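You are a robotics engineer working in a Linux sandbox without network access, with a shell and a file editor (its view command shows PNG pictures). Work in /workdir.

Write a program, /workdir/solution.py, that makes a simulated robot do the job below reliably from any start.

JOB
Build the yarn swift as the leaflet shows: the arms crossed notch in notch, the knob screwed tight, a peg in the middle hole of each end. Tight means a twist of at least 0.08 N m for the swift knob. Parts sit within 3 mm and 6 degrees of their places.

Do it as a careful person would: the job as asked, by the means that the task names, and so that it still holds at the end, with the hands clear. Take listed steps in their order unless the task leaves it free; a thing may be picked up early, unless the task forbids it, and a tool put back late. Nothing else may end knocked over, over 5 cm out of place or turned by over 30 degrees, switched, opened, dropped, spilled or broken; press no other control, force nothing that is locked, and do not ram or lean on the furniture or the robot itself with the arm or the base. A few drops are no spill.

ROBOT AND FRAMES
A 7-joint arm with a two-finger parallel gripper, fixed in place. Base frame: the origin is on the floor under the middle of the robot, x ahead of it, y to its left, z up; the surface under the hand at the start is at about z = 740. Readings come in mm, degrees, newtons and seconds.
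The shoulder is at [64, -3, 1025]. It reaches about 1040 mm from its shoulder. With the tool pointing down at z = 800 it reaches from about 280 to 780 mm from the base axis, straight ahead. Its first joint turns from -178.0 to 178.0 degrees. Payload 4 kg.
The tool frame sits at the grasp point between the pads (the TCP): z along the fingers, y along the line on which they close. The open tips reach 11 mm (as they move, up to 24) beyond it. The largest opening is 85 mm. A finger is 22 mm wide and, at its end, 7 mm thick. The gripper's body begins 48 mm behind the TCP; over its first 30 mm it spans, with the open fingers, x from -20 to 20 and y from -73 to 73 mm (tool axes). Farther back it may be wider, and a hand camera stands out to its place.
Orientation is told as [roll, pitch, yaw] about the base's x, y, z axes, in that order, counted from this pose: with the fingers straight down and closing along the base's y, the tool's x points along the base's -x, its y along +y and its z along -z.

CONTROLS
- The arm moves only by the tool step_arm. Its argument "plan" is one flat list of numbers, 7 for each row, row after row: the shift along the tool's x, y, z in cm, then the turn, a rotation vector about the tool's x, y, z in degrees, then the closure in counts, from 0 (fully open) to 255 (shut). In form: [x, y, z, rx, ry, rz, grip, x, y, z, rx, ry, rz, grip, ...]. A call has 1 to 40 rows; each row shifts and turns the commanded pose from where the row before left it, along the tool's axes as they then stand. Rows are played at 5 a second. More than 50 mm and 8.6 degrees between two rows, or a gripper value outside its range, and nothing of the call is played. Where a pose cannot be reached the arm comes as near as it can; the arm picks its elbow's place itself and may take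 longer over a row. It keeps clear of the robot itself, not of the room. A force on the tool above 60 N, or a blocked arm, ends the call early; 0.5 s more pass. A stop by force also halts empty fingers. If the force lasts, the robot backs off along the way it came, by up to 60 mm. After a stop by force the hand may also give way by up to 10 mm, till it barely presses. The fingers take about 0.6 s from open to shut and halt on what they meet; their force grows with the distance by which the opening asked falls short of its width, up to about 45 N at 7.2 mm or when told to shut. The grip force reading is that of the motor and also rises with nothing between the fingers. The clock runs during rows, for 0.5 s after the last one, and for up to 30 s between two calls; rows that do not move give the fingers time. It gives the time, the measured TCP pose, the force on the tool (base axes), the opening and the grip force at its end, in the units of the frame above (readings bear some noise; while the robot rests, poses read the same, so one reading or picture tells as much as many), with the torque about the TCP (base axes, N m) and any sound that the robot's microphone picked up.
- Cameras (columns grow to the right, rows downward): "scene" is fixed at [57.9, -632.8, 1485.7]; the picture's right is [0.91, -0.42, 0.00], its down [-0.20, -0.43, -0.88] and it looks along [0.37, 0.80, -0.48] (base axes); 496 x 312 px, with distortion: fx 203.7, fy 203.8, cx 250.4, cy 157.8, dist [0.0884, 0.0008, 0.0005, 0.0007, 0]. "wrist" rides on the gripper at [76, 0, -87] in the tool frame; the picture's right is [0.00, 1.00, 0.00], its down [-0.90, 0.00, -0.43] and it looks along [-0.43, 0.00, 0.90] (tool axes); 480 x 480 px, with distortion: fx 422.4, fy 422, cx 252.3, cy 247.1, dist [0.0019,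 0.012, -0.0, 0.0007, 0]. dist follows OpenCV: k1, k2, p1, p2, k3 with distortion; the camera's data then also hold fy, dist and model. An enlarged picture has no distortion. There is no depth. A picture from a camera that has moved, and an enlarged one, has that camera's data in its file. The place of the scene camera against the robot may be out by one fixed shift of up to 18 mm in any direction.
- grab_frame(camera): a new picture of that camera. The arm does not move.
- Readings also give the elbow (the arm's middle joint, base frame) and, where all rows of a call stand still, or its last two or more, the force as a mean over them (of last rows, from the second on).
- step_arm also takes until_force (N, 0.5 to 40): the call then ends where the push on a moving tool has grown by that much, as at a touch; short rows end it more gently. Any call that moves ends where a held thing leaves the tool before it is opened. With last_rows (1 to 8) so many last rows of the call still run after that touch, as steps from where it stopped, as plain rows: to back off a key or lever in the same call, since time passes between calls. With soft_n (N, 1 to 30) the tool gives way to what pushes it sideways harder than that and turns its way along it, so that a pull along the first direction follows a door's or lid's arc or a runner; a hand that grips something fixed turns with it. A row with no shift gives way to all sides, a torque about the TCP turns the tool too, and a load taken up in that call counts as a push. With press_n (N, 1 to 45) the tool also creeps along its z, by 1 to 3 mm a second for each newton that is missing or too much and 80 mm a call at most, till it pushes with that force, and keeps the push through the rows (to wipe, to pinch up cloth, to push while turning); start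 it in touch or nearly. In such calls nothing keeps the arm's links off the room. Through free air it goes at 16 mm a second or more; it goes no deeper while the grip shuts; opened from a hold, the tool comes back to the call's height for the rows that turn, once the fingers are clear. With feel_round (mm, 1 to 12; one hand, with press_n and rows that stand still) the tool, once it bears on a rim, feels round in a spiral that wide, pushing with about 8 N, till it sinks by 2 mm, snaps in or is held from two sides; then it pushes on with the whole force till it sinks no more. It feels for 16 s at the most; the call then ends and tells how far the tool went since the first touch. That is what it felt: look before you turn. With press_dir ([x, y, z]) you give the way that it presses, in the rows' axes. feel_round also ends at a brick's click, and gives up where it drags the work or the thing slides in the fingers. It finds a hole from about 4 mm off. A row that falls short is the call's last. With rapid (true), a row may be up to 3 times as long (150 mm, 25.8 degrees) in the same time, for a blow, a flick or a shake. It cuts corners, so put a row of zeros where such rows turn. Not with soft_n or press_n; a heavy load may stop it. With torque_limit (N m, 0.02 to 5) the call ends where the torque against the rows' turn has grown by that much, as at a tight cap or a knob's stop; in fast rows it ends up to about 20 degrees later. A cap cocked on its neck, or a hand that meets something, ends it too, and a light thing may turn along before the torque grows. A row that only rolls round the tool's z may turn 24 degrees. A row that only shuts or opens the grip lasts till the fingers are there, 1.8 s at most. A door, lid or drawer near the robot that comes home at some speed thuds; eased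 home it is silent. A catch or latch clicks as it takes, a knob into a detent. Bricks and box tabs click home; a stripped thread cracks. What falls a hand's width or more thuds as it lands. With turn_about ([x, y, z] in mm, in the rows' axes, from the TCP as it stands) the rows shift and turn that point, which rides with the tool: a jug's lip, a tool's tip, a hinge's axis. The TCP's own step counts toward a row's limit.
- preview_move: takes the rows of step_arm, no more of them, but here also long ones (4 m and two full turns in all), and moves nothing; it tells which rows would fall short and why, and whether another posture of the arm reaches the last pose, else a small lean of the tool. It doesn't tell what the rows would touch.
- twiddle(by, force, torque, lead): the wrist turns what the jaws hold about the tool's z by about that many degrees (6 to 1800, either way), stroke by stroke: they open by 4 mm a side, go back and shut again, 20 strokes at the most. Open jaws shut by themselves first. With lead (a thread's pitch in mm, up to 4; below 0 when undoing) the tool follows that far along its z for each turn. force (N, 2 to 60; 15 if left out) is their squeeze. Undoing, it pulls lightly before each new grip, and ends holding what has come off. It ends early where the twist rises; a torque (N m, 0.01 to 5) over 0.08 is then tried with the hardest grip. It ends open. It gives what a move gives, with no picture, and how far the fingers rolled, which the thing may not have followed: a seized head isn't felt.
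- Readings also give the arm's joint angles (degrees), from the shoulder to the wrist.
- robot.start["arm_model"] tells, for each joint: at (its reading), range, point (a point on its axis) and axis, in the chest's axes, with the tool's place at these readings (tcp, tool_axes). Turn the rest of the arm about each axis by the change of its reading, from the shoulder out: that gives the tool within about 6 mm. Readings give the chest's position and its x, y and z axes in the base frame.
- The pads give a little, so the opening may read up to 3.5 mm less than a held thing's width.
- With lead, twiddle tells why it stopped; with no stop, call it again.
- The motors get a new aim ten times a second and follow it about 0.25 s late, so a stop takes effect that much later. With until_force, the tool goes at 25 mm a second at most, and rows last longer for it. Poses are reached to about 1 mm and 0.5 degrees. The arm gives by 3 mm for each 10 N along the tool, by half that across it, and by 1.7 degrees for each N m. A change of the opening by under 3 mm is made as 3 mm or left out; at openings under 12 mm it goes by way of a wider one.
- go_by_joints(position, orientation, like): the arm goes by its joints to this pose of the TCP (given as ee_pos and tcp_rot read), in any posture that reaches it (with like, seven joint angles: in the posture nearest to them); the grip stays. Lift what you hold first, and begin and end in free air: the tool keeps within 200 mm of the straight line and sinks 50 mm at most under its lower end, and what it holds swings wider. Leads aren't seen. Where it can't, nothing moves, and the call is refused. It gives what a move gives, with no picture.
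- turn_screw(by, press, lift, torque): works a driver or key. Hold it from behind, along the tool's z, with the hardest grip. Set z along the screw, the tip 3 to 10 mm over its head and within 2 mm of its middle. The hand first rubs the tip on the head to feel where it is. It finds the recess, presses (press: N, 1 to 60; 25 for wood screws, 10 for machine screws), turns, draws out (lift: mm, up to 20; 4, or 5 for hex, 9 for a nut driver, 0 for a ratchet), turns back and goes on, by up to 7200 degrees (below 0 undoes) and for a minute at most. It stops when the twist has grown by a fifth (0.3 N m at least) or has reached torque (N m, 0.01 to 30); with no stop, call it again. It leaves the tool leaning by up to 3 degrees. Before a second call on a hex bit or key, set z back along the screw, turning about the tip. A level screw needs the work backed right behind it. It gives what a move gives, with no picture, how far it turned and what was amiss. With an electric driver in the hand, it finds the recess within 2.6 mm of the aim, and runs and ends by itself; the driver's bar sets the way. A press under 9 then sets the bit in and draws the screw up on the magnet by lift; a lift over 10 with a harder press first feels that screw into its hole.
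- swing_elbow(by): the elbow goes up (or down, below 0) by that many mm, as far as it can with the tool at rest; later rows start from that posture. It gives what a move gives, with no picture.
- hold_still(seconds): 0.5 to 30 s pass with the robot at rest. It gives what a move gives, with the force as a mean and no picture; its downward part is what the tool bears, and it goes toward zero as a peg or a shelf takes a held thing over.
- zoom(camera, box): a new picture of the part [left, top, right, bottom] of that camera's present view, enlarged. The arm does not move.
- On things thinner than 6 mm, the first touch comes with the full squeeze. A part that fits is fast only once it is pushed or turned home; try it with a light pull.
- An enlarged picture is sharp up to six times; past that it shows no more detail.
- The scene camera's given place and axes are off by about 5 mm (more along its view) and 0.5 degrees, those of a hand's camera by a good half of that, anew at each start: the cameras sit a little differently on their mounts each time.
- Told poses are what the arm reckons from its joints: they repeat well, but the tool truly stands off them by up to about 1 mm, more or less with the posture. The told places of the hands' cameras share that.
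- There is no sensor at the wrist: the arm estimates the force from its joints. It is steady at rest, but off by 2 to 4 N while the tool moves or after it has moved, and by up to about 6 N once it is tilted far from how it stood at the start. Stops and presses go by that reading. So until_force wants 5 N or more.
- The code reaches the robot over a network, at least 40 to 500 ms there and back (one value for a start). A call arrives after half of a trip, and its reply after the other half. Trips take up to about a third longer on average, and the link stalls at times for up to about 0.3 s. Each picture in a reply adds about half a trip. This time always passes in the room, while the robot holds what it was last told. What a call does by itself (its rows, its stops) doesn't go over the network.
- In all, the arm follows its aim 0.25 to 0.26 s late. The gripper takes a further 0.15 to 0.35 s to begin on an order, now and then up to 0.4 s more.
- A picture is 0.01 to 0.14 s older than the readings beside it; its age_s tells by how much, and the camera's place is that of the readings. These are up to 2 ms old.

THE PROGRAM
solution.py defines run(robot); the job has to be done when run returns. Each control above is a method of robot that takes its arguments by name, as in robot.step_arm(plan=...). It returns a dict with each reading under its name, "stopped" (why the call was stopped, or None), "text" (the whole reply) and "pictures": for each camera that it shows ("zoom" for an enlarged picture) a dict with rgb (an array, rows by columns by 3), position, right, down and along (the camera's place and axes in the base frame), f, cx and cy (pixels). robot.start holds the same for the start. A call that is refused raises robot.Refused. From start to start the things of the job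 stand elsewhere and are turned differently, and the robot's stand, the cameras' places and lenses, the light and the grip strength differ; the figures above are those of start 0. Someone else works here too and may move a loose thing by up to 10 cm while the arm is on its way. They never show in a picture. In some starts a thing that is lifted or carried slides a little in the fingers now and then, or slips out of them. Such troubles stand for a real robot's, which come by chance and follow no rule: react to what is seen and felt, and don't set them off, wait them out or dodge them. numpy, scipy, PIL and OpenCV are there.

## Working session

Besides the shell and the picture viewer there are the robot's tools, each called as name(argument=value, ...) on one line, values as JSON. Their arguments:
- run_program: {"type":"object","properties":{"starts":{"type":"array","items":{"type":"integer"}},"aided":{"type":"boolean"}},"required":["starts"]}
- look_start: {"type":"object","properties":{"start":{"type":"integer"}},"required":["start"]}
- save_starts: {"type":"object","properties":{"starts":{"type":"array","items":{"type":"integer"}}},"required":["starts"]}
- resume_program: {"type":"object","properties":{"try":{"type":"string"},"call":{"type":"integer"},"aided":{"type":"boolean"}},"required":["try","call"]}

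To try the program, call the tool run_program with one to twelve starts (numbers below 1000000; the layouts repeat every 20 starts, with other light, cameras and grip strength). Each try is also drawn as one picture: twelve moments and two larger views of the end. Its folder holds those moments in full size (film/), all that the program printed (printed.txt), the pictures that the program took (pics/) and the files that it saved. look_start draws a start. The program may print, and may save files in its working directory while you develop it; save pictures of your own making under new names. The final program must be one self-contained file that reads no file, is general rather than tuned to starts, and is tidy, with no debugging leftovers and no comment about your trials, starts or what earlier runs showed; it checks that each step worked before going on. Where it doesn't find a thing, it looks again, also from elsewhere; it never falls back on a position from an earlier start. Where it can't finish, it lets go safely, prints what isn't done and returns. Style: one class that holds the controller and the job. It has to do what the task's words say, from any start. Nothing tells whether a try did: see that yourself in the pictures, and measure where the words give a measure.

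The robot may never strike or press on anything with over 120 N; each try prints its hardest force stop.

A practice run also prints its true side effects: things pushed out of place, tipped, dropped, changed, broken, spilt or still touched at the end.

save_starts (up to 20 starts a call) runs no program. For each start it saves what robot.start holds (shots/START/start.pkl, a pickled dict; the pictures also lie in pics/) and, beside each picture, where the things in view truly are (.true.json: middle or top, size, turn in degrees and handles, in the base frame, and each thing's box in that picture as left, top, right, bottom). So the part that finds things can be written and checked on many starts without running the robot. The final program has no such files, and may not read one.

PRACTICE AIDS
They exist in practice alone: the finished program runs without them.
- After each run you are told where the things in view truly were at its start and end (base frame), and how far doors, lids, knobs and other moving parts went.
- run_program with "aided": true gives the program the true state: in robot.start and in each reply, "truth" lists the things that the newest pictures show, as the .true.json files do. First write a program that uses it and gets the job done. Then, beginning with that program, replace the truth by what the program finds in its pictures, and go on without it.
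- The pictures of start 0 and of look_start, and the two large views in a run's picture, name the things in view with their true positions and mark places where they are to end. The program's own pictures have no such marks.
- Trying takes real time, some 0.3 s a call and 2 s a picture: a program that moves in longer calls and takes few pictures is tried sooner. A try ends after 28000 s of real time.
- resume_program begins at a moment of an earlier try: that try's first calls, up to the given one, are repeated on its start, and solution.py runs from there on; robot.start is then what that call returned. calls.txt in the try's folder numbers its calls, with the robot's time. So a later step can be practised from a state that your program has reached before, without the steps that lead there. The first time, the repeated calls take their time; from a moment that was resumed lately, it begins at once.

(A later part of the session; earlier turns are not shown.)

```bash
cd /workdir; cat src/d_job.py | sed -n 520,930p
```

```text
                              for a, b in combinations(places, 2) if np.abs(norm(b - a) - PEG_SPACINGS).min() < 3]
                    self.board = nudged(self.board, np.r_[0, 0, 0, Z * np.median(errors or [0])])
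                    local = place(inv(self.board), places)[:, :2]
                    self.block = (local.min(axis=0) + local.max(axis=0)) / 2
                    return
        raise LookupError("the pegs are nowhere to be seen")

    def calibrate_camera(self):
        """Find how the camera sits on the hand, from the foot and the arms seen in several turns of it.

        An arm that these pictures do not bear out is forgotten.
        """
        self.mount, self.floor = self.told_mount, TABLE + BOARD_THICKNESS
        target = (self.parts["foot"][:3, 3] + self.parts["upper arm"][:3, 3]) / 2
        wishes = (330, 0, 25), (290, 80, 0), (230, 0, 12), (290, -80, 0)
        views = list(self.looks(*[(target, *wish) for wish in wishes]))
        for reach in (8, 3, 2):
            sightings = []
            for name in ("foot", *ARMS):
                kind = kind_of(name)
                self.parts[name] = levelled(kind, self.parts[name], self.floor)
                spread = (reach, reach, 0.5, 0.05, 0.05, 2 if name in ARMS else 0.01)
                fits = [fit([view], kind, self.parts[name], spread, reach, self.others(name)) for view in views]
                sightings += [(name, self.parts[name], found.matches[0]) for found in fits if found.score > FAIR_FIT]
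            if len(sightings) < 6:
                raise RuntimeError("too little was seen to calibrate the camera")
            self.mount, self.floor = calibrate(sightings, self.mount, self.floor)
            for view in views:
                view.camera = view.tool @ self.mount
            for name in ("foot", *ARMS):
                kind = kind_of(name)
                self.parts[name], *others = [levelled(kind, pose, self.floor)
                                             for pose in lookalikes(kind, self.parts[name])]
                self.refit(name, views, (4, 4, 0.02, 0.02, 0.02, 1 if name in ARMS else 0.01), max(reach, 5), others)
        self.calibrated = True
        for name in ARMS:
            found = fit(views, "arm", self.parts[name], np.full(6, 0.5), 1, self.others(name))
            if found.score < SURE_FIT or found.amount < 100:
                del self.parts[name]

    def survey(self):
        """Find all the parts and calibrate the camera."""
        self.parts.clear()
        self.find("foot")
        foot = self.parts["foot"][:3, 3] * FLAT + Z * self.floor
        self.board = pose_of(foot, turn(Z * (heading(foot - self.links.shoulder) - 90)))
        self.find_lost(ARMS)
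        for _ in range(3):
            self.calibrate_camera()
            if not self.find_lost(ARMS):
                break
        self.sort_arms()
        along = self.parts["upper arm"][:3, 0]
        self.board = pose_of(self.parts["foot"][:3, 3] * FLAT + Z * self.floor,
                             turn(Z * heading(along * np.sign(along @ self.board[:3, 0]))))
        self.find_pegs()
        self.find("knob", place(self.board, X * BOARD_EDGES[1, 0] * 0.75))
        self.surveyed = True
        for name in PEGS:
            if name not in self.parts:
                self.seek(name)

    def look_round(self):
        """Check that each part is where it is thought to be; find any that is not, or whose handling failed."""
        def in_place(name):
            if name == self.handled or not self.vacant(name, self.parts[name]):
                return False
            spread = (1.5, 1.5, 0.3, 0.3, 0.3, 0.3)
            fits = [fit([view], kind_of(name), self.parts[name], spread, 3, self.others(name)) for view in views]
            return sum(found.amount * (found.score - GOOD_FIT) for found in fits) > 0

        def on_stud():
            return [arm for arm in ARMS if self.seated(arm) and any(
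                self.track_cross(arm, views, 8, turns) is not None for turns in ((0, 3, -3), range(-42, 43, 4)))]

        self.set_opening(WIDE_OPEN)
        self.heard_fall = False
        views = list(self.looks(*[(place(self.board, (x, 0, 40)), 370) for x in (0, -170, 170)]))
        stack, foot, arms = self.cross() + ["knob"] * self.tight, self.parts["foot"], on_stud()
        if not self.refit("foot", views[:1], (3, 3, 0.02, 0.02, 0.02, 0.01), 5) and not arms:
            self.find("foot")
        shift = (self.parts["foot"] - foot)[:3, 3] * FLAT
        self.parts.update({name: shifted(self.parts[name], shift) for name in stack})
        sure = ["foot"] + ["knob", *ARMS] * self.tight + [arm for arm in on_stud() if arm != self.handled]
        astray = {name: self.parts[name] for name in self.parts if name not in sure and not in_place(name)}
        self.parts = {name: pose for name, pose in self.parts.items() if name not in astray}
        for name in sorted(astray, key=lambda name: (name in PEGS, name != self.handled)):
            self.parts[name] = astray[name]
            if not in_place(name):
                self.seek(name)
        self.handled = None
        self.sort_arms()

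    # ------------------------------------------------------------ handling

    def supposing(self, parts):
        """A copy to plan with, which takes the parts to be elsewhere."""
        twin = copy(self)
        twin.parts = parts
        return twin

    def top_side(self, name):
        """The direction of that side of a part which belongs on top."""
        return self.parts[name][:3, 2] * (-1 if name == "upper arm" else 1)

    def grasps(self, name):
        """The grasps that the arm can reach, the easiest first, raised till the fingertips clear the ground.

        The tips must still reach under the widest part of a lying peg, or they squeeze it out.
        """
        kind, pose = kind_of(name), self.parts[name]
        tips = box_corners(hand_boxes(18 if kind == "peg" else 26)[[0, 4]])
        bottom = place(pose, SURFACES[kind])[:, 2].min()
        ranked = []
        for cost, tool in arm_grasps(pose) if kind == "arm" else turned_grasps(kind, pose):
            corners, up = place(tool, tips), Z - tool[2, 1] * tool[:3, 1]
            lack = (np.maximum(self.ground(corners), bottom) + 2.5 - corners[:, 2]).max()
            tool = shifted(tool, up / up[2] * max(0, lack))
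            lowest = place(tool, [(x, 0, fingertip_reach(0)) for x in (-11, 11)])[:, 2].min()
            if kind != "peg" or abs(pose[2, 2]) > 0.2 or lowest < place(pose, MIDDLES[kind])[2] - 1.2:
                ranked.append((cost + strain(self.links, tool), tool))
        return [tool for cost, tool in sorted(ranked, key=lambda entry: entry[0]) if np.isfinite(cost)]

    def delivery(self, name, tool, goals, margins=(8, 3)):
        """Of a part's goals, the one that is easiest to reach when it is held from this pose of the tool."""
        ends = [goal @ inv(self.parts[name]) @ tool for goal in goals]
        costs = [strain(self.links, end) if end[2, 2] < 0.05 and end[2, 0] > -0.7 else np.inf for end in ends]
        for margin, index in product(margins, np.argsort(costs)):
            end = ends[index]
            if np.isfinite(costs[index]) and self.accessible(end, OPENINGS[kind_of(name)], margin, name):
                # A hand that lies nearly level may meet a limit of the wrist on its way down.
                if end[2, 2] < -0.6 or passable(self.links, line(end, raised(end, self.hub()[2, 3] - end[2, 3]), 16)):
                    return goals[index]
        return None

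    def plan(self, name, goals):
        """A grasp and an opening with which a part can be taken to one of its goals, which depend on the grasp."""
        kind = kind_of(name)
        fits = (OPENINGS[kind], 7), (OPENINGS[kind], 3), (TIGHT_OPENINGS[kind], 1)
        for (opening, margin), tool in product(fits, self.grasps(name)):
            if (self.accessible(tool, opening, margin)
                    and self.delivery(name, tool, goals(name, tool), [max(margin, 3)]) is not None):
                gaps = [self.room(raised(tool, rise), opening, name, inv(tool) @ self.parts[name])[0]
                        for rise in (0, 15, 30, 45)]
                if min(gaps) > min(gaps[0], 0) - 3:
                    return tool, opening
        return None

    def approach(self, name, tool, opening):
        """Come down round a part, following small moves of it; False where it is not as it was thought to be."""
        def goal():
            return self.parts[name] @ inv(in_hand)

        def seen():
            return self.still_there(name, self.look()) and gap_between(goal(), tool)[1] < 20

        in_hand, self.handled = inv(tool) @ self.parts[name], name
        self.set_opening(opening)
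        self.travel(raised(tool, HOVER))
        if seen():
            if opening < OPENINGS[kind_of(name)]:
                self.settle(raised(goal(), 32))
            if self.feel_to(raised(goal(), 6)) and seen():
                self.settle(goal(), (3,))
                return True
        return False

    def grasp(self, name, goals):
        """Shut the fingers on a part, following it if it is moved meanwhile; False where no grasp will do."""
        for _ in range(5):
            plan, before = self.plan(name, goals), self.parts[name]
            if plan is None:
                return False
            tool, opening = plan
            if self.approach(name, tool, opening):
                self.set_opening(0)
                if self.opening > 12:
                    self.held, self.in_hand = name, inv(self.tool) @ self.parts[name]
                    return True
                self.set_opening(opening)
            self.rise(tool[2, 3] + HOVER - self.tool[2, 3])
            if gap_between(self.parts[name], before)[1] < 90:
                self.set_opening(WIDE_OPEN)
                self.find(name)
        raise RuntimeError(f"the {name} could not be gripped")

    def lift(self):
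        name, start = self.held, self.aim
        self.feel_to(raised(start, 25), limit=10)
        if self.tool[2, 3] < start[2, 3] + 16:
            self.move(start, 5)
            self.release()
            raise RuntimeError(f"the {name} is caught")
        self.check_hold([self.look()])

    def release(self, back=0):
        """Ease the squeeze, open the fingers little by little, draw them back and up, and look."""
        name, self.held = self.held, None
        for opening in (self.opening - 1.5, self.opening + 2.5, OPENINGS[kind_of(name)]):
            self.set_opening(opening)
        if back:
            self.move(self.aim @ pose_of(-back * Z), 8)
        self.rise(HOVER - back)
        return self.look()

    def free_spots(self, name, axes):
        """Poses for a part on the board, in easy reach and clear of the other parts and of the cross to be."""
        kind = kind_of(name)
        grid = ((0, 50, -30), (-100, -115, -145, -170, -183)) if kind == "arm" else ((105, -105, 150, -150), (-70, 75))
        spots = place(self.board, list(product(*grid, [0.3])))
        poses = [resting(kind, axes, spot) for spot in spots if self.handy(spot)]
        return [pose for pose in poses if all(gap_of(kind, pose, *other) > 20 for other in self.others(name))]

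    def parkings(self, name, tool):
        """Goals on the board that bring a part the right way up, or from which it can be brought so."""
        kind, pose, top = kind_of(name), self.parts[name], self.top_side(name)
        wrong = angle_between(top, Z)
        if kind != "arm":
            axes = (turn(tool[:3, 1] * 90) if kind == "knob" and wrong > 125 else swing(top, Z)) @ pose[:3, :3]
            spots = [orbited(spot, place(spot, MIDDLES[kind]), angle)
                     for spot in self.free_spots(name, axes) for angle in range(0, 360, 30)]
            if kind == "knob" or wrong < (100 if self.handy(place(pose, MIDDLES[kind])) else 45):
                return spots
            # A peg that is far off or head down is first laid flat, with the hand above it.
            level = min((swing(top, np.cross(way, tool[:3, 1])) for way in (Z, -Z)),
                        key=lambda axes: axes[2] @ tool[:3, 2])
            return spots + [spot for angle in range(0, 360, 60)
                            for spot in self.free_spots(name, turn(Z * angle) @ level @ pose[:3, :3])]
        if not balanced(pose, tool):
            return []
        level = turn(Z * -self.skew(name)) @ levelled(kind, pose, 0)[:3, :3]
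        spots = [spot for spot in self.free_spots(name, level) + self.free_spots(name, turn(Z * 180) @ level)
                 if self.held or (gap_between(spot, pose) > (10, 5)).any()]
        return [spot for spot in spots if wrong < 45 or self.supposing({**self.parts, name: spot}).way_to_tip(name)]

    def put_down(self):
        """Set the held part down on a free spot of the board."""
        name = self.held
        goal = self.delivery(name, self.tool, self.parkings(name, self.tool))
        if goal is None:
            raise RuntimeError(f"there is no place for the {name}")
        self.travel(raised(goal @ inv(self.in_hand), 35))
        self.check_hold([self.look()])
        goal = onto_axis(self.parts[name], goal) @ inv(self.in_hand)
        if self.feel_to(raised(goal, 3), 3, 6):
            self.settle(goal, again=1)
        view = self.release(30)
        if self.refit(name, [view], (3, 3, 1, 2, 2, 2), 4) and angle_between(self.top_side(name), Z) < 5:
            self.lay(name, [view])
        else:
            self.find(name)

    def park(self, name):
        """Move a part to a free spot; False where no grasp will do."""
        if not self.grasp(name, self.parkings):
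            return False
        self.lift()
        self.put_down()
        return True

    def way_to_tip(self, name):
        """How an arm that lies level but wrong side up can be rolled a quarter turn; None where it cannot."""
        pose, top = self.parts[name], self.top_side(name)
        if name not in ARMS or top[2] > 0.7 or (gap_between(pose, levelled("arm", pose, self.floor)) > 2).any():
            return None
        across, width = unit(np.cross(Z, pose[:3, 0])), section_of(pose)[0]
        for way, offset, yaw in product((across, -across), (32, -32, 60, -60), (0, 180)):
            tilting, hooking, end = tipping(pose, way, offset, yaw)
            path = tilting + hooking
            if (top @ way < 0.5 and np.isfinite([strain(self.links, tool) for tool in path]).all()
                    and passable(self.links, path) and self.accessible(path[0], width + 14, 3)
                    and min(self.room(tool, width + TIPPING_SLACK, name)[0] for tool in path) > 2
                    and all(gap_of("arm", end, *other) > 5 for other in self.others(name))
                    and (self.ground(place(end, SURFACES["arm"])) == self.floor).all()):
                return way, offset, yaw
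        return None

    def tip(self, name):
        """Try to roll an arm a quarter turn towards the right way up; False where there is no way to."""
        choice = self.way_to_tip(name)
        if choice is None:
            return False
        grip, width = tipping(self.parts[name], *choice)[0][0], section_of(self.parts[name])[0]
        guesses = []
        if self.approach(name, grip, width + 14):
            across = unit(np.cross(Z, self.parts[name][:3, 0]))
            tilting, hooking, end = tipping(self.parts[name], across * np.sign(across @ choice[0]), *choice[1:])
            self.set_opening(0)
            stopped = self.follow([self.aim] + tilting, until_force=15)
            self.set_opening(width + TIPPING_SLACK)
            if not stopped:
                self.follow([self.aim] + hooking, until_force=15)
            guesses = [end]
        self.move(raised(grip, HOVER))
        self.set_opening(OPENINGS["arm"])
        if not self.refit(name, [self.look()], (3, 3, 0.05, 0.05, 0.05, 2), 5, guesses):
            self.find(name)
        return True

    def way_to_roll(self, name):
        """Where the shut fingertips begin and end as they roll a lying peg towards the lane; None where they cannot."""
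        pose = self.parts[name]
        across = np.cross(Z, pose[:3, 2])
        across, behind = across * np.sign(across @ self.board[:3, 1]), self.behind(place(pose, MIDDLES["peg"]))
        stroke = np.clip(LANE - behind, -ROLLING_STROKE, ROLLING_STROKE)
        if name not in PEGS or behind < BOARD_EDGES[1, 1] or abs(stroke) < 3 or across @ self.board[:3, 1] < 0.7:
            return None
        for lean, height in product((22, 30), (54, 40, 68)):
            axes = tool_axes(heading(-across), lean)
            start = pose_of(place(pose, Z * height) - axes @ (stroke / 2, 0, fingertip_reach(0) + PEG_RADIUS), axes)
            end = shifted(start, stroke * (across + axes[:, 0]))
            if all(self.accessible(tool, 0, 0, name) for tool in (start, end)) and passable(self.links, [start, end]):
                return start, end
        return None

    def roll_peg(self, name):
        """Roll a peg a little way from the leaflet or the board's edge; False where there is no way to."""
        stroke, before = self.way_to_roll(name), self.parts[name]
        if stroke is None:
            return False
        if self.approach(name, raised(stroke[0], 1), 0):
            start, end = (raised(tool, -ROLLING_PRESS) for tool in self.way_to_roll(name) or stroke)
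            self.follow([self.aim] + line(start, end, 3), until_force=20)
            self.parts[name] = shifted(before, (self.tool - start)[:3, 3] * FLAT / 2)
        self.move(self.aim @ pose_of(-10 * Z), 5)
        self.rise(HOVER)
        self.set_opening(OPENINGS["peg"])
        if not self.still_there(name, self.look()):
            self.find(name)
        return True

    def drag(self, name, shift):
        """Pull an arm along the board by any part of it that the fingers can get at; False where there is none."""
        if not self.grasp(name, lambda *_: [shifted(self.parts[name], shift)]):
            return False
        self.feel_to(shifted(self.aim, shift + Z), limit=12)
        self.release()
        self.look_round()
        return True

    def shove(self, name, shift):
        """Push a part along with the shut fingertips; False where there is no room for that."""
        kind, pose, way = kind_of(name), self.parts[name], unit(shift)
        points = place(pose, SURFACES[kind])
        rear = points[points @ way < (points @ way).min() + 2].mean(axis=0)
        for yaw, lean in product((0, 180), (0, 20, -20)):
            axes = tool_axes(heading(way) + yaw, lean)
            start = pose_of(rear - 19 * way - fingertip_reach(0) * axes[:, 2] + Z * abs(lean) / 8, axes)
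            path = line(start, shifted(start, shift + 8 * way), 10)
            rooms = np.array([self.room(tool, 0, name) for tool in path])
            if self.accessible(start, 0, 1.5) and passable(self.links, path) and rooms.min() > 1.5:
                break
        else:
            return False
        self.handled = name
        self.set_opening(0)
        self.travel(raised(start, HOVER))
        self.settle(raised(start, 25), again=1)
        if self.feel_to(start):
            self.feel_to(path[-1], limit=12)
            self.move(shifted(self.aim, -5 * way), 5)
        self.rise(HOVER)
        self.set_opening(WIDE_OPEN)
        self.parts[name] = shifted(pose, way * max(0, way @ (self.tool - start)[:3, 3] - 3))
        self.look_round()
        return True

    def clear_shifts(self, name):
        """The shifts by which a part can be slid without running into anything or off the board."""
        def room(part):
            points = place(part, SURFACES[kind])
            gaps = [gap_of(kind, part, *other) for other in self.others(name)]
            inside = -box_distance(np.c_[BOARD_EDGES, [-500, 500]][None], place(inv(self.board), points)).max()
            return np.minimum([min(gaps), inside, (points[:, 2] - self.ground(points)).min()], 1)

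        kind, pose = kind_of(name), self.parts[name]
        along = heading(pose[:3, 0 if kind == "arm" else 2])
        shifts = [SLIDE * direction(along + angle) for angle in range(0, 360, 90 if kind == "arm" else 45)]
        shifts += [length * direction(along) for length in LONG_SLIDE * np.array([0.7, -0.7, 1, -1]) if kind == "arm"]
        return [shift for shift in shifts if all((room(shifted(pose, step)) > room(pose) - 2.5).all()
                                                 for step in [*spaced(0 * shift, shift, 10), shift])]

    def elbow_room(self, name):
        """The most room that the hand has at any grasp by which a part can be lifted."""
        return max((min(self.room(raised(tool, rise), OPENINGS[kind_of(name)], name)[0] for rise in (0, 20, 45))
                    for tool in self.grasps(name) if balanced(self.parts[name], tool)), default=-100)

    def uncover(self, name):
        """Make room for the hand at a part: set a loose part aside, turn the cross, or slide a part along."""
        def within_reach(parts):
            twin = self.supposing(parts)
            return twin.way_to_roll(name) or twin.plan(name, twin.parkings)

        def room_after(mover, shift):
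            return self.supposing({**self.parts, mover: shifted(self.parts[mover], shift)}).elbow_room(name)

        fixed = [name, "foot", *self.cross()] + ["knob"] * self.tight
        gaps = {other: gap_of(kind_of(name), self.parts[name], kind_of(other), pose)
                for other, pose in self.parts.items() if other not in fixed}
        for other, gap in gaps.items():
            if gap < 100 and within_reach({key: self.parts[key] for key in self.parts if key != other}):
                if self.park(other):
                    return
        for angle in (20, -20, 32, -32, 45, -45) if self.cross() else ():
            if within_reach(self.turned_cross(angle)) and self.turn_cross(angle):
                return
        room, movers = self.elbow_room(name), [name] + [other for other in gaps if gaps[other] < 35]
        slides = [(room_after(mover, shift) - room + 3 * norm(shift) / LONG_SLIDE, mover, shift)
                  for mover in movers for shift in self.clear_shifts(mover)]
        for gain, mover, shift in sorted(slides, key=lambda slide: -slide[0]):
            useful = gain > 4 or norm(shift) > LONG_SLIDE - 1
```

```bash
cd /workdir; cat src/d_job.py | sed -n 930,1330p
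```

```text
            useful = gain > 4 or norm(shift) > LONG_SLIDE - 1
            if useful and (mover in ARMS and self.drag(mover, shift) or self.shove(mover, shift)):
                return
        # The knob may be what keeps the hand from the end of an arm.
        if not (gaps.get("knob", 100) < 100 and self.park("knob")):
            raise LookupError(f"the {name} is out of the hand's reach")

    def take(self, name, goals):
        """Grasp a part so that it can be brought to one of its goals, first righting or uncovering it if need be."""
        def workable(_, tool):
            (x, y, z), (least, most) = self.top_side(name) @ tool[:3, :3], WORKING_LEANS[kind_of(name)]
            square = abs(y) < 0.1 and least < np.degrees(np.arctan2(x, -z)) < most
            return goals(tool) if square and balanced(self.parts[name], tool) else []

        for _ in range(16):
            if self.grasp(name, workable):
                return
            if not (self.tip(name) or self.park(name) or self.roll_peg(name)):
                self.uncover(name)
        raise RuntimeError(f"the {name} cannot be held as it must")

    def fetch(self, name, goals):
        """Pick a part up, and tell the goal to bring it to."""
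        self.take(name, goals)
        self.lift()
        goal = self.delivery(name, self.tool, goals(self.tool))
        if goal is None:
            raise RuntimeError(f"the {name} cannot be brought to its place")
        return goal

    # ------------------------------------------------------------ the swift

    def seat(self, name):
        """Where an arm or the knob belongs: centred on the part under it."""
        if name == "knob":
            return pose_of(self.parts["foot"][:3, 3] * FLAT + Z * (self.floor + KNOB_SEAT))
        if name == "lower arm":
            under, axes = self.parts["foot"], self.board[:3, :3]
        else:
            under = self.parts["lower arm"]
            axes = turn(Z * (heading(under[:3, 0]) + 90)) @ turn(X * 180)
        return pose_of(under[:3, 3] * FLAT + Z * (self.floor + WASHER_TOP + ARM_HEIGHT / 2), axes)

    def seated(self, name):
        if not {name, "foot", "lower arm"} <= self.parts.keys():
            return False
        pose, seat = self.parts[name], self.seat(name)
        crossed = name != "upper arm" or self.seated("lower arm") and abs(pose[:3, 0] @ seat[:3, 1]) < 0.1
        return norm(pose[:3, 3] - seat[:3, 3]) < 3 and angle_between(pose[:3, 2], seat[:3, 2]) < 6 and crossed

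    def skew(self, name):
        """How far an arm is turned from the board's direction."""
        return wrap(2 * (heading(self.parts[name][:3, 0]) - heading(self.board[:3, 0]))) / 2

    def hole(self, arm, end):
        """Where a peg belongs in a middle hole."""
        return pose_of(place(self.parts[arm], X * end * MIDDLE_HOLE) * FLAT
                       + Z * (self.floor + WASHER_TOP + ARM_HEIGHT - PIN_LENGTH))

    def peg_in(self, arm, end):
        """The peg that stands in a middle hole, if there is one."""
        if not self.seated(arm):
            return None
        hole = self.hole(arm, end)
        return next((name for name in PEGS if name in self.parts and norm(self.parts[name][:3, 3] - hole[:3, 3]) < 5
                     and angle_between(self.parts[name][:3, 2], hole[:3, 2]) < 6), None)

    def cross(self, arms=ARMS):
        """The parts that turn round the stud: the arms that are on it, with their pegs."""
        return [name for arm in arms if self.seated(arm) for name in (arm, self.peg_in(arm, 1), self.peg_in(arm, -1))
                if name]

    def turned_cross(self, *angles):
        """Where all the parts would be with the cross turned by an angle, or by one for each arm."""
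        turned = {name: orbited(self.parts[name], self.parts["foot"][:3, 3], angle)
                  for arm, angle in zip(ARMS, 2 * angles) for name in self.cross([arm])}
        return {**self.parts, **turned}

    def track_cross(self, arm, views, reach, turns=(0,)):
        """Follow the turn of the cross by one of its arms. Gives that arm as seen, tipped or not; None if it is not."""
        pose, spread = self.parts[arm], (1, 1, 0.05, 1.5, 1.5, 3)
        found = max((fit(views, "arm", orbited(pose, pose[:3, 3], angle), spread, reach, self.others(arm))
                     for angle in turns), key=lambda found: found.score * (found.amount > 12))
        if found.score < GOOD_FIT or found.amount <= 12:
            return None
        lags = [wrap(4 * (heading(found.pose[:3, 0]) - heading(self.parts.get(name, pose)[:3, 0]))) / 4
                for name in ARMS]
        self.parts = self.turned_cross(*[lag - (name != arm) * np.clip(lag, -NOTCH_PLAY, NOTCH_PLAY)
                                         for name, lag in zip(ARMS, lags)])
        return found.pose

    def turn_cross(self, angle):
        """Lead the cross round between loosely open fingers; False where there is no room for that."""
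        before, members, centre = self.parts, self.cross(), self.parts["foot"][:3, 3]
        loose = [(kind_of(name), pose) for name, pose in before.items() if name not in ("foot", *members)
                 and norm((pose[:3, 3] - centre) * FLAT) > 5]
        arms = [name for name in members if name in ARMS]
        stages = [(step, self.supposing(self.turned_cross(step))) for step in np.linspace(0, angle, 7)]
        gaps = [min((gap_of("arm", stage.parts[arm], *other) for arm, other in product(arms, loose)), default=100)
                for _, stage in stages]
        if min(gaps) < min(gaps[0], 4) - 1:
            return False
        choices = [(arm, pose_of(place(before[arm], 85 * end * X) + 17 * Z,
                                 tool_axes(heading(before[arm][:3, 0]) + yaw)))
                   for arm, end, yaw in product(arms, (1, -1), (0, 180))]
        steps = np.linspace(0, angle + np.copysign(1.3, angle), 3 + int(abs(angle)))
        for arm, tool in sorted(choices, key=lambda choice: strain(self.links, choice[1])):
            arc = [orbited(tool, centre, step) for step in steps]
            if passable(self.links, arc) and all(stage.accessible(orbited(tool, centre, step), OPENINGS["arm"], 5)
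                                                 for step, stage in stages):
                break
        else:
            return False
        self.set_opening(OPENINGS["arm"])
        self.travel(raised(tool, HOVER))
        if not self.feel_to(tool):
            raise RuntimeError(f"something is in the way beside the {arm}")
        self.set_opening(ARM_WIDTH + 4)
        self.follow([self.aim] + arc, until_force=10)
        self.set_opening(OPENINGS["arm"])
        self.rise(HOVER)
        self.parts = self.turned_cross(angle)
        if self.track_cross(arm, [self.look()], 8, (0, 4, -4)) is None:
            raise RuntimeError("the cross did not turn as it should")
        return True

    # ------------------------------------------------------------ the job

    def make_way(self):
        """Move the knob aside if the cross would cover it."""
        reach = np.abs(place(inv(self.seat("lower arm")), self.parts["knob"][:3, 3])[:2])
        if reach.min() < 55 and reach.max() < ARM_LENGTH / 2 + 50:
            self.park("knob")

    def sight_stud(self):
        """Measure the held part, the foot, and the arm that is to be crossed, from just beside the stud."""
        view = self.look()
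        self.check_hold([view])
        if not self.refit("foot", [view], (1.5, 1.5, 0.02, 0.02, 0.02, 0.01), 3):
            raise RuntimeError("the foot is not where it was")
        if self.held == "upper arm":
            turned = [self.turned_cross(angle)["lower arm"] for angle in (3, -3)]
            if not self.refit("lower arm", [view], (1.5, 1.5, 0.02, 0.02, 0.02, 1), 3, turned):
                raise RuntimeError("the lower arm is not where it was")

    def fit_arm(self, name):
        """Put an arm on the stud: the lower one along the board, the upper one across it, notch in notch."""
        def goals(_=None):
            return spun(self.seat(name), Z, 180)

        def seating(rise):
            return raised(min(goals(), key=lambda goal: gap_between(goal, chosen)[1]) @ inv(self.in_hand), rise)

        def above(rise):
            return self.tool[2, 3] > seating(rise)[2, 3]

        chosen, stud = self.fetch(name, goals), STUD_TOP - WASHER_TOP
        for _ in range(4):
            beside = 45 * seating(0)[:3, 1] * FLAT
            self.travel(shifted(seating(stud + 20), beside * np.sign(beside @ (self.tool - seating(0))[:3, 3])))
            self.sight_stud()
            self.travel(seating(stud + 16))
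            self.settle(seating(stud + 2), (5, 2.5))
            self.feel_to(seating(0.3), 1.5, 6)
            # The arm may catch on the stud's tip, on its shoulder and on the edges of the notch.
            for _ in range(3):
                if above(5):
                    self.follow([self.aim] * 2, press_n=6, feel_round=2)
            if not above(ARM_HEIGHT / 2 + 3):
                break
            self.rise(seating(stud + 20)[2, 3] - self.tool[2, 3], 3)
        else:
            raise RuntimeError(f"the {name} does not go on the stud")
        view = self.release()
        guesses = [raised(onto_axis(self.parts[name], self.seat(name)), rise) for rise in (0, ARM_HEIGHT / 2)]
        if not (self.refit(name, [view], (1.5, 1.5, 2, 1, 1, 1.5), 3, guesses) and self.seated(name)):
            raise RuntimeError(f"the {name} does not sit on the stud")
        self.parts[name] = onto_axis(self.parts[name], self.seat(name))
        self.refit(name, [view], (1, 1, 0.02, 0.02, 0.02, 1), 2)
        self.handled = None

    def roll(self, angle, **options):
        return self.follow([self.aim @ pose_of(axes=turn(Z * share * angle))
                            for share in np.linspace(0, 1, 2 + abs(angle) // 12)], **options)

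    def start_thread(self):
        """Bring the held knob onto the stud, turn it back and then forward; False where its thread does not take."""
        axes = tool_axes(heading(self.links.shoulder - self.seat("knob")[:3, 3]) + 30)

        def seating(rise):
            return pose_of(self.seat("knob")[:3, 3] + Z * rise - axes @ self.in_hand[:3, 3], axes)

        stud = STUD_TOP - KNOB_SEAT
        self.travel(shifted(seating(stud + 25), -45 * axes[:, 0]))
        self.sight_stud()
        if angle_between(self.in_hand[:3, 2], -Z) > 2.5 or norm(self.in_hand[:2, 3]) > 1.5:
            return False
        self.travel(seating(stud + 16))
        self.settle(seating(stud + 2), (5, 2.5))
        self.feel_to(seating(stud - 4), 1, 6)
        self.follow([self.aim] * 3, press_n=4)
        self.roll(-120, press_n=4)
        self.roll(280, press_n=4)
        return self.tool[2, 3] < seating(stud - 3.5)[2, 3] or not self.feel_to(raised(self.aim, 25), 2)

    def tighten(self):
        """Screw the knob down till the twist rises, centring the hand on it between the turns."""
        self.held = None
        for _ in range(8):
            left = self.parts["knob"][2, 3] - self.seat("knob")[2, 3]
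            angle = float(np.clip(left / THREAD_PITCH * 360 + 180, 360, 720))
            stopped = self.note(self.robot.twiddle(by=angle, force=15, torque=KNOB_TORQUE, lead=THREAD_PITCH))
            self.set_opening(OPENINGS["knob"])
            guesses = [raised(self.seat("knob"), max(0, left - drop)) for drop in (0, 2.5, 5)]
            if not self.refit("knob", [self.look()], (1, 1, 3, 0.1, 0.1, 0.01), 3, guesses):
                break
            if stopped and "torque" in stopped and self.seated("knob"):
                self.tight = True
                break
            upright = tool_axes(tool_angles(self.tool[:3, :3])[0])
            self.settle(pose_of(self.parts["knob"][:3, 3] + Z * KNOB_HEIGHT, upright))
        self.rise(HOVER)
        if not self.tight:
            raise RuntimeError("the knob did not come tight")
        self.handled = None

    def fit_knob(self):
        """Start the knob on the thread, unless it is on it already, and tighten it."""
        def goals(_):
            return spun(onto_axis(self.parts["knob"], self.seat("knob")), Z, 90)

        for _ in range(5):
            offset = (self.parts["knob"] - self.seat("knob"))[:3, 3]
            if norm(offset * FLAT) < 3 and offset[2] < STUD_TOP - KNOB_SEAT - 3:
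                self.parts["knob"] = raised(self.seat("knob"), offset[2])
                self.take("knob", goals)
                return self.tighten()
            self.fetch("knob", goals)
            if self.start_thread():
                return self.tighten()
            self.put_down()
        raise RuntimeError("the knob does not go on the stud")

    def spare_peg(self):
        """A peg that is in no hole yet: one that stands if there is one, and the nearest to the foot."""
        spare = [name for name in PEGS if name not in self.cross()]
        if not self.parts.keys() & spare:
            self.find(spare[0])
        return min(self.parts.keys() & spare, key=lambda name: (
            tilt_of(self.parts[name]) > 18, norm((self.parts[name] - self.parts["foot"])[:2, 3])))

    def sight_hole(self, arm, end, height):
        """Where the mouth of a hole is. The peg at this height over it is measured too, unless its shadow is near."""
        views = [self.look(), self.look(place(self.hole(arm, end), Z * PIN_LENGTH), 115)]
        if height > PEG_STEP:
            self.check_hold(views)
        reach = 3 if height < PIN_LENGTH else 8
        seen = self.track_cross(arm, views, reach, (0, reach / 2, -reach / 2))
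        if seen is None:
            raise RuntimeError(f"the {arm} is not where it was")
        return place(seen, (end * MIDDLE_HOLE, 0, np.copysign(ARM_HEIGHT / 2, seen[2, 2])))

    def lower_peg(self, arm, end, entry, slack):
        """Land the held peg over its hole and step it straight down. Gives its miss where it has to land anew.

        The joints stick anywhere within half a millimetre of their aim, but stay there while the hand only sinks.
        A peg that rubs tips the cross too lightly to be felt, so the hand stops to look after each step.
        """
        heights, levels = np.arange(-PEG_DEPTH, 7, PEG_STEP)[::-1], []
        top, aside = raised(entry, heights[0] + PEG_STEP), np.cross(Z, unit(entry[:3, 3] - self.links.shoulder))
        self.follow(line(self.aim, shifted(top, 3 * aside), 8) + [top, raised(entry, heights[0])], gain=0)
        for height in heights[1:]:
            self.move(raised(entry, height), gain=0)
            mouth = self.sight_hole(arm, end, height)
            outward = unit((mouth - self.parts[arm][:3, 3]) * FLAT)
            miss = self.parts[self.held][:3, 3] - (mouth + PEG_OUTSET * outward + height * Z)
            if height > 0:
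                if max(abs(miss @ outward), abs(miss @ np.cross(Z, outward)) / 1.6) > slack * (1 + len(levels) / 2):
                    return miss
                levels.append(mouth[2])
                entry = raised(entry, -miss[2] / len(levels))
            elif mouth[2] < np.median(levels) - TIP_LIMIT or norm(miss * FLAT) > 1.5:
                self.move(shifted(entry, PEG_STEP * Z + 2 * PEG_OUTSET * outward), 1, gain=0)
                return miss * FLAT
        return None

    def insert_peg(self, arm, end, goal):
        """Bring the held peg upright over its hole, and lower it in. The aim follows the mean of the misses."""
        def upright():
            return onto_axis(tool @ self.in_hand, pose_of(mouth)) @ inv(self.in_hand)

        tool, mouth = goal @ inv(self.in_hand), place(self.hole(arm, end), Z * PIN_LENGTH)
        for _ in range(3):
            self.travel(raised(upright(), 20))
            mouth = self.sight_hole(arm, end, 20)
            entry = upright()
            for count in range(1, 20):
                miss = self.lower_peg(arm, end, entry, PEG_SLACK * (1 + count / 12))
                if miss is None:
                    return
                if count > 2 and norm(miss * FLAT) > 1.5:
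                    break
                entry = shifted(entry, -miss / min(count, 4))
        raise RuntimeError(f"the {self.held} does not go into its hole")

    def fit_peg(self, arm, end):
        """Stand a peg in a middle hole. The camera sees best with the hand across the arm, next best along it."""
        def goals(tool):
            upright = onto_axis(self.parts[name], self.hole(arm, end))
            angle = heading(self.parts[arm][:3, 0]) - heading((upright @ inv(self.parts[name]) @ tool)[:3, 1])
            ways = spun(orbited(upright, upright[:3, 3], angle), Z, 90)
            return ways[::2] if self.delivery(name, tool, ways[::2]) is not None else ways[1::2]

        name = self.spare_peg()
        goal = self.fetch(name, goals)
        self.insert_peg(arm, end, goal)
        view = self.release()
        self.track_cross(arm, [view], 5)
        self.parts[name] = self.hole(arm, end)
        if not self.refit(name, [view], (2, 2, 3, 2, 2, 0.01), 4) or self.peg_in(arm, end) != name:
            raise RuntimeError(f"the {name} does not stand in its hole")
        self.parts[name], self.handled = self.hole(arm, end), None
        if self.heard_fall:
            raise RuntimeError("something was heard to fall")

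    def square_cross(self):
        """Turn the cross back to the board's direction if it has been spun."""
        for _ in range(4):
            skew = self.skew("lower arm")
            if abs(skew) < SKEW_LIMIT or not self.turn_cross(np.clip(-skew, -45, 45)):
                return

    def undone(self):
        """What the job still lacks, by what was last seen."""
        lacks = [f"the {name} is not on the stud" for name in ARMS if not self.seated(name)]
        if not (self.tight and self.seated("knob")):
            lacks.append("the knob is not tight")
        if self.seated("lower arm") and abs(self.skew("lower arm")) > SKEW_LIMIT + 1:
            lacks.append("the cross stands askew")
        empty = sum(not self.peg_in(*hole) for hole in HOLES)
        return lacks + [f"no peg stands in {empty} of the middle holes"] * (empty > 0)

    def build(self):
        """Take the leaflet's steps in their order, leaving out those that are done."""
        if not self.surveyed:
            self.survey()
        for name in ("foot", "knob", *ARMS):
            self.find_lost([name])
            if name in ARMS and not self.seated(name):
                self.make_way()
                self.fit_arm(name)
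        if not (self.tight and self.seated("knob")):
            self.fit_knob()
        self.square_cross()
        # The upper arm barely balances a single peg, so it gets both of its own first, beginning at its far end.
        for arm in reversed(ARMS):
            for end in sorted((1, -1), key=lambda end: -self.behind(self.hole(arm, end)[:3, 3])):
                if not self.peg_in(arm, end):
                    self.fit_peg(arm, end)
        self.square_cross()
        self.look_round()

    def let_go(self):
        """Set down whatever is held, and rise clear with the hand open."""
        try:
            if self.held:
                self.put_down()
        except (RuntimeError, LookupError):
            if self.held:
                self.feel_to(raised(self.tool, -self.room(self.tool, self.opening, self.held, self.in_hand)[1]))
        self.held = None
        self.set_opening(max(self.opening, OPENINGS["peg"]))
        self.unwind()
        self.set_opening(WIDE_OPEN)

    def run(self):
        self.unwind()
        troubled = False
        for _ in range(12):
            try:
                if troubled:
                    self.let_go()
                    if self.surveyed:
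                        self.look_round()
                troubled = False
                self.build()
                if not self.undone():
                    break
            except (RuntimeError, self.robot.Refused) as trouble:
                print(f"Trying again, as {trouble}.")
                troubled = True
            except LookupError as trouble:
                print(f"Giving up, as {trouble}.")
                break
        self.let_go()
        lacks = self.undone()
        print("Not done: " + "; ".join(lacks) + "." if lacks else "The swift is built.")


def run(robot):
    SwiftBuilder(robot).run()
```

```bash
cd /workdir; ls runs | tail -8; cat lg2.sh; grep -n "TIPPING" src/a_geometry.py; d=$(ls -d runs/084_*308*); grep -n -B12 -A12 "Refused" $d/printed.txt | cut -c1-220 | head -70
```

```text
083_start301
083_start305
083_start317
083_start6
084_start303
084_start308
084_start313
084_start326
#!/bin/bash
# very compact log: lg2.sh RUN from to
f=$(ls -d runs/$1*/log.txt | head -1)
awk -v a=${2:-0} -v b=${3:-9999} '$1+0>=a && $1+0<=b' $f | sed 's/  */ /g' | python3 -c "
import sys,re
prev=''
for l in sys.stdin:
    w=l.split()
    if len(w)<2: continue
    if w[1] in 'find uncover tip drag shove park DROP STOP !! look_round fit_arm turn_cross put_down roll_peg fit_knob fit_peg'.split():
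        if 'changed by as much' in l and '$4'!='v': continue
        print(l.strip()[:130])
    elif w[1]=='=' and len(w)>3 and w[2]=='True' and w[3]=='sc' and prev=='cf': print(' ',re.sub(r' ax ',' ',l.strip())[len(w[0])+8:150])
    if w[1]=='confirm': prev='cf'
    elif w[1] in ('find','plan','look_round','release','take','uncover','park','tip'): prev=''
" | uniq
62:TIPPING_BITE, TIPPING_TILT, TIPPING_SLACK = 13.0, 36.0, 3.0
```

```bash
cd /workdir; cat src/a_geometry.py
```

```text
"""Build the yarn swift: lower arm, upper arm, knob, then a peg in each middle hole.

Lengths are in mm and angles in degrees. A pose is a 4 x 4 matrix. Parts are found by fitting the outlines of
their models to the pictures of the wrist camera, which is first calibrated on the parts themselves.
"""
from copy import copy
from itertools import combinations, product
from types import SimpleNamespace

import cv2
import numpy as np
from numpy.linalg import inv, norm
from scipy.ndimage import gaussian_filter1d
from scipy.optimize import least_squares
from scipy.spatial.transform import Rotation

X, Y, Z = np.eye(3)
FLAT = np.array([1.0, 1.0, 0.0])

# The bench. The board's frame lies under the foot, with x along the arms and y towards the leaflet.
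TABLE, BOARD_THICKNESS = 740.0, 9.0
BOARD_EDGES = np.array([[-340.0, -205.0], [340.0, 135.0]])
BLOCK_SIZE, BLOCK_HEIGHT, PEG_SPACINGS = np.array([110.0, 120.0]), 15.0, (60.0, 70.0)
# The leaflet leans back from somewhere between these distances. Both fingers fit round a peg in the lane before it.
LEAFLET_DISTANCES, LEAFLET_SLOPE, LANE = (188.0, 245.0), 0.42, 163.0

# An arm: origin in its middle, x along it, the notch towards +z. Boxes are (low corner, high corner).
ARM_LENGTH, ARM_WIDTH, ARM_HEIGHT, NOTCH = 400.0, 26.0, 18.0, 27.0
ARM_BOXES = np.array([[[-200, -13, -9], [-NOTCH / 2, 13, 9]],
                      [[-NOTCH / 2, -13, -9], [NOTCH / 2, 13, 0]],
                      [[NOTCH / 2, -13, -9], [200, 13, 9]]])
OPEN_HOLES, MIDDLE_HOLE = (-185.0, -115.0, 115.0, 185.0), 150.0
HOLE_RADIUS, BORE_RADIUS = 5.4, 4.5

# Turned parts: (radius, height) from the bottom of the axis to its top.
PROFILES = {
    "foot": np.array([(0, 0), (65, 0), (65, 10), (26, 22), (17, 36), (16, 40), (4, 40), (3.2, 72), (0, 72)]),
    "knob": np.array([(0, 0), (13, 0), (14.8, 1.8), (14.8, 18), (14, 21), (11, 24), (5, 26), (0, 26)]),
    "peg": np.array([(0, 0), (3.5, 0), (4.9, 2), (4.9, 14), (8.5, 14), (8.5, 17), (8, 20), (8, 88), (6.5, 92),
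                     (6.5, 94), (9, 97), (9, 101), (6, 104), (0, 104)]),
}
WASHER_RADIUS, WASHER_TOP, STUD_TOP = 16.0, 40.0, 72.0
PIN_LENGTH, PEG_LENGTH, PEG_RADIUS = 14.0, 104.0, 8.0
KNOB_HEIGHT, KNOB_SEAT, THREAD_PITCH = 26.0, 60.0, 1.25

# An arm may lie on the ground, on the other arm, on the foot, or on the arm that sits there.
ARM_LAYERS = (0.0, ARM_HEIGHT, WASHER_TOP, WASHER_TOP + ARM_HEIGHT)

ARMS = ("lower arm", "upper arm")
PEGS = ("first peg", "second peg", "third peg", "fourth peg")
HOLES = list(product(ARMS, (1, -1)))

# The openings with which the hand comes down on a part, and the heights along a turned part at which it may grip.
OPENINGS, TIGHT_OPENINGS = {"arm": 48.0, "knob": 50.0, "peg": 38.0}, {"arm": 31.0, "knob": 35.0, "peg": 24.0}
GRIP_HEIGHTS = {"knob": (13.0,), "peg": (72.0, 80.0, 58.0, 45.0, 32.0)}
WIDE_OPEN, HOVER = 85.0, 70.0
# How far a part is slid to make room, and how far lengthwise an arm has to go to bare the middle of its neighbour.
SLIDE, LONG_SLIDE = 40.0, 130.0
# How far the hand may lean on a part that it fits, so that the camera sees the part's place.
WORKING_LEANS = {"arm": (-22, 22), "knob": (-2, 2), "peg": (8, 32)}
# To roll an arm over, the fingertips take it this deep, tilt it this far, and then open by this much.
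TIPPING_BITE, TIPPING_TILT, TIPPING_SLACK = 13.0, 36.0, 3.0
# To roll a peg, the shut fingertips press this deep on it and move it this far at a time.
ROLLING_PRESS, ROLLING_STROKE = 1.5, 14.0
KNOB_TORQUE, SKEW_LIMIT = 0.18, 3.0
# A peg that rubs on the stud's side of its hole wedges, so it is aimed a little outward; the slack is how far it may
# miss that aim along the arm. It goes down in steps, and is let go just before its collar would press on the arm.
PEG_OUTSET, PEG_SLACK, PEG_STEP, PEG_DEPTH = 0.12, 0.13, 2.0, 13.5
# How far a hole may sink before its peg counts as rubbing, and how far the arms can turn against each other.
TIP_LIMIT, NOTCH_PLAY = 1.0, 2.0

# How each part's colour stands out, as weights on log red, green and blue.
TINTS = {"arm": (1, 0, -1), "foot": (-1, 1, 0), "knob": (0.5, -1, 0.5), "peg": (1, -0.8, -0.2)}
# What marks an edge: weights on the step in the part's colour, in brightness and in anything.
RIMS = {"arm": (1, 0, 0.3), "foot": (1, 0, 0.3), "knob": (1, 0, 0.5), "peg": (0.5, 0, 0.7)}
HOLE, BRIGHTER, CREASE = (0.3, 1, 0.2), (0, 1, 0), (0, 0, 1)
# The share of its outline that pictures must bear out for a part to be worth a closer look, to be where nothing else
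# can be, to be where it was expected, to count as found anywhere else, and to be beyond doubt.
FAIR_FIT, POOR_FIT, GOOD_FIT, FOUND_FIT, SURE_FIT = 0.35, 0.48, 0.58, 0.64, 0.8
# The amount of outline that both long edges of an arm give in a picture; one edge alone may be that of its neighbour.
ARM_OUTLINE = 52.0


# ---------------------------------------------------------------- poses

def unit(vectors):
    return vectors / np.maximum(norm(vectors, axis=-1, keepdims=True), 1e-9)


def turn(rotation_vector):
    return Rotation.from_rotvec(rotation_vector, degrees=True).as_matrix()


def turn_of(axes):
    return Rotation.from_matrix(axes).as_rotvec(degrees=True)


def kind_of(name):
    return name.split()[-1]


def pose_of(position=(0, 0, 0), axes=np.eye(3)):
    pose = np.eye(4)
    pose[:3, :3], pose[:3, 3] = axes, position
    return pose


def place(pose, points):
    return np.asarray(points, float) @ pose[:3, :3].T + pose[:3, 3]


def shifted(pose, shift):
    return pose_of(pose[:3, 3] + shift, pose[:3, :3])


def nudged(pose, step):
    """The pose shifted by step[:3] and turned about its own origin by step[3:], both in the outer axes."""
    return pose_of(pose[:3, 3] + step[:3], turn(step[3:]) @ pose[:3, :3])


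def difference(pose, reference):
    """The step that nudges the reference onto the pose."""
    return np.r_[pose[:3, 3] - reference[:3, 3], turn_of(pose[:3, :3] @ reference[:3, :3].T)]


def wrap(angle):
    return (angle + 180) % 360 - 180


def heading(vector):
    return np.degrees(np.arctan2(vector[1], vector[0]))


def direction(angle):
    return turn(Z * angle) @ X


def angle_between(a, b):
    return np.degrees(np.arctan2(norm(np.cross(a, b)), a @ b))


def swing(a, b):
    """The least turn that takes direction a to direction b."""
    return turn(unit(np.cross(a, b) + 1e-8 * X) * angle_between(a, b))


def tool_axes(yaw, lean=0.0, roll=0.0):
    """Tool axes; a positive lean swings the fingers towards the camera's side."""
    return Rotation.from_euler("ZXY", [yaw, roll, lean], degrees=True).as_matrix() @ np.diag([-1, 1, -1])


def tool_angles(axes):
    yaw, roll, lean = Rotation.from_matrix(axes @ np.diag([-1, 1, -1])).as_euler("ZXY", degrees=True)
    return np.array([yaw, lean, roll])


# ---------------------------------------------------------------- solids

def fingertip_reach(opening):
    """How far the tips stand beyond the TCP; the fingers swing on 57 mm links."""
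    return 24 - 57 + np.sqrt(57 ** 2 - (opening / 2 - 5) ** 2)


def hand_boxes(opening):
    """Fingers, links, body and camera in the tool frame."""
    half, tip = opening / 2, fingertip_reach(opening)
    finger = np.array([[[-11, half, tip - 38], [11, half + 8, tip]],
                       [[-8, half + 6, tip - 55], [8, half + 15, tip - 13]],
                       [[-14, half + 3, tip - 58], [14, half + 24, tip - 34]],
                       [[-20, half / 2 + 12, -80], [20, half / 2 + 52, tip - 50]]])
    other = np.sort(finger * [1, -1, 1], axis=1)
    body = [[[-20, -45, -80], [20, 45, -48]], [[-42, -48, -310], [42, 48, -78]]]
    camera = [[[40, -35, -130], [102, 35, -86]]]
    return np.concatenate([finger, other, body, camera])


def box_corners(boxes):
    return np.array([corner for box in boxes for corner in product(*box.T)], float)


def box_distance(boxes, points):
    """Signed distance of points from a set of boxes."""
    out = np.abs(points[..., None, :] - boxes.mean(axis=1)) - np.ptp(boxes, axis=1) / 2
    return (norm(np.maximum(out, 0), axis=-1) + np.minimum(out.max(axis=-1), 0)).min(axis=-1)


def distance(kind, points):
    """Signed distance, roughly, of points in a part's frame from that part."""
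    if kind == "arm":
        return box_distance(ARM_BOXES, points)
    radii, heights = PROFILES[kind][1:-1].T
    sideways = norm(points[..., :2], axis=-1) - np.interp(points[..., 2], heights, radii)
    return np.maximum(sideways, np.abs(points[..., 2] - heights[-1] / 2) - heights[-1] / 2)


def spaced(start, end, step):
    """Evenly spaced points between two points, the ends left out."""
    count = max(1, round(norm(np.subtract(end, start)) / step))
    return start + (np.arange(count)[:, None] + 0.5) / count * np.subtract(end, start)


def ring(count):
    angles = 2 * np.pi * (np.arange(count) + 0.5) / count
    return np.c_[np.cos(angles), np.sin(angles), np.zeros(count)]


def box_points(boxes, step):
    return np.array([point for low, high in boxes for point in product(
        *[np.linspace(a, b, 2 + int((b - a) / step)) for a, b in zip(low, high)])])


def surface(kind):
    """Points that cover a part, in its frame."""
    if kind == "arm":
        return box_points(ARM_BOXES, 8)
    profile = PROFILES[kind]
    steps = np.concatenate([profile[1:-1]] + [spaced(a, b, 7) for a, b in zip(profile, profile[1:])])
    return np.concatenate([ring(8 + int(radius)) * radius + Z * height for radius, height in steps])


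SURFACES = {kind: surface(kind) for kind in TINTS}
MIDDLES = {kind: (points.min(axis=0) + points.max(axis=0)) / 2 * Z for kind, points in SURFACES.items()}


def resting(kind, axes, point):
    """A part in this turn, with its middle over a point and its lowest place at the point's height."""
    depth = ((SURFACES[kind] - MIDDLES[kind]) @ axes[2]).min()
    return pose_of(point - Z * depth - axes @ MIDDLES[kind], axes)


def tilt_of(pose):
    return angle_between(pose[:3, 2], Z)


def lookalikes(kind, pose, roll=90):
    """A pose, and the others in which the part has much the same outline."""
    middle = pose_of(MIDDLES[kind])
    angles = range(0, 360, {"foot": 360, "arm": roll}.get(kind, 180))
    return [pose @ middle @ pose_of(axes=turn(X * angle)) @ inv(middle) for angle in angles]


def levelled(kind, pose, ground):
    """The nearest pose in which a part rests on level ground of this height."""
    axis = pose[:3, 2]
    axes = swing(axis, Z * np.sign(axis[2]) if abs(axis[2]) > 0.7 else axis * FLAT) @ pose[:3, :3]
    if kind == "arm":
        axes = swing(axes[:, 0], axes[:, 0] * FLAT) @ axes
    return resting(kind, axes, place(pose, MIDDLES[kind]) * FLAT + Z * ground)


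def gap_of(kind, pose, other_kind, other):
    """Roughly how far apart two parts are."""
    return distance(kind, place(inv(pose) @ other, SURFACES[other_kind])).min()


def overlap(kind, pose, other):
    """The share of a part's middle line that runs through another part of its kind."""
    half = X * ARM_LENGTH / 2 if kind == "arm" else MIDDLES[kind]
    return np.mean(distance(kind, place(inv(other) @ pose, MIDDLES[kind] + spaced(-half, half, 5))) < 4)


# ---------------------------------------------------------------- outlines

def edge_set(points, tangents, outwards, mark, weight=1.0):
    """Rows of point, tangent, outward direction, edge mark and weight."""
    columns = np.broadcast_arrays(points, tangents, outwards, np.array(mark))
    return np.c_[np.hstack(columns), np.full(len(points), weight)]


def circle_edges(centre, radius, count, mark, outward=1):
    spokes = ring(count)
    return edge_set(centre + radius * spokes, np.cross(Z, spokes), outward * spokes, mark)


def arm_outline(eye):
    """The edges of an arm that show from a viewpoint in its frame."""
    edges = []
    for index, box in enumerate(ARM_BOXES):
        for along, first, second in ((0, 1, 2), (1, 0, 2), (2, 0, 1)):
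            if index == 1 and along != 0:
                continue
            for i, j in product((0, 1), repeat=2):
                ends = box.copy()
                ends[:, first], ends[:, second] = box[i, first], box[j, second]
                normals = np.eye(3)[[first, second]] * [[2 * i - 1], [2 * j - 1]]
                facing = normals @ (eye - ends[0])
                if facing[0] * facing[1] < 0:
                    points = spaced(ends[0], ends[1], 6 if along == 0 else 3)
                    in_notch = along != 0 and abs(ends[0, 0]) < NOTCH
                    if in_notch and ends[:, 2].min() < 0:
                        continue
                    mark, weight = CREASE if in_notch else RIMS["arm"], 0.5 if facing.sum() > 0 else 0.15
                    edges.append(edge_set(points, np.eye(3)[along], normals.sum(axis=0), mark, weight))
    if abs(eye[2]) > 0.6 * abs(eye[1]) + ARM_HEIGHT:
        face = np.sign(eye[2]) * ARM_HEIGHT / 2
        edges += [circle_edges(np.array([s, 0, face]), HOLE_RADIUS, 24, HOLE, -1) for s in OPEN_HOLES]
        edges.append(circle_edges(Z * min(face, 0), BORE_RADIUS, 24, HOLE, -1))
    return np.concatenate(edges)


def turned_outline(kind, eye):
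    """The silhouette of a turned part, and its sharpest creases, from a viewpoint in its frame."""
    profile = PROFILES[kind]
    slopes = unit(np.diff(profile, axis=0))
    normals = np.c_[slopes[:, 1], -slopes[:, 0]]
    edges = [circle_edges(Z * (WASHER_TOP - 0.5), WASHER_RADIUS, 100, BRIGHTER)] if kind == "foot" else []
    for k in range(1, len(profile) - 1):
        (radius, height), before, after = profile[k], normals[k - 1], normals[k]
        if before[0] * after[1] - before[1] * after[0] <= 0:
            continue
        spokes = ring(int(24 + 2 * radius))
        points = radius * spokes + Z * height
        faces = [spokes * normal[0] + Z * normal[1] for normal in (before, after)]
        front = [((eye - points) * face).sum(axis=1) > 0 for face in faces]
        parts = points, np.cross(Z, spokes), faces[0] + faces[1]
        if k == len(profile) - 2 and kind != "knob" and front[1].all():
            edges.append(edge_set(*parts, CREASE))
        elif kind != "foot" or radius == profile[:, 0].max():
            edges.append(edge_set(*parts, RIMS[kind], 0.3 if kind == "foot" else 1)[front[0] != front[1]])
    for start, end, slope, normal in zip(profile, profile[1:], slopes, normals):
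        if normal[0] < 0.1 or kind == "foot" or norm(eye[:2]) < 1:
            continue
        cosine = (start[0] - normal[1] / normal[0] * (eye[2] - start[1])) / norm(eye[:2])
        if abs(cosine) < 1:
            steps = spaced(start, end, 2.5)
            for side in (-1, 1):
                spoke = direction(heading(eye) + side * np.degrees(np.arccos(cosine)))
                edges.append(edge_set(steps[:, :1] * spoke + steps[:, 1:] * Z, slope[0] * spoke + slope[1] * Z,
                                      normal[0] * spoke + normal[1] * Z, RIMS[kind]))
    return np.concatenate(edges)


def outline(kind, eye):
    """Edges as rows of edge_set, without those that the part itself hides."""
    edges = arm_outline(eye) if kind == "arm" else turned_outline(kind, eye)
    rays = edges[:, None, :3] + unit(eye - edges[:, None, :3]) * np.geomspace(2, 100, 20)[:, None]
    return edges[distance(kind, rays).min(axis=1) > -0.2]
```

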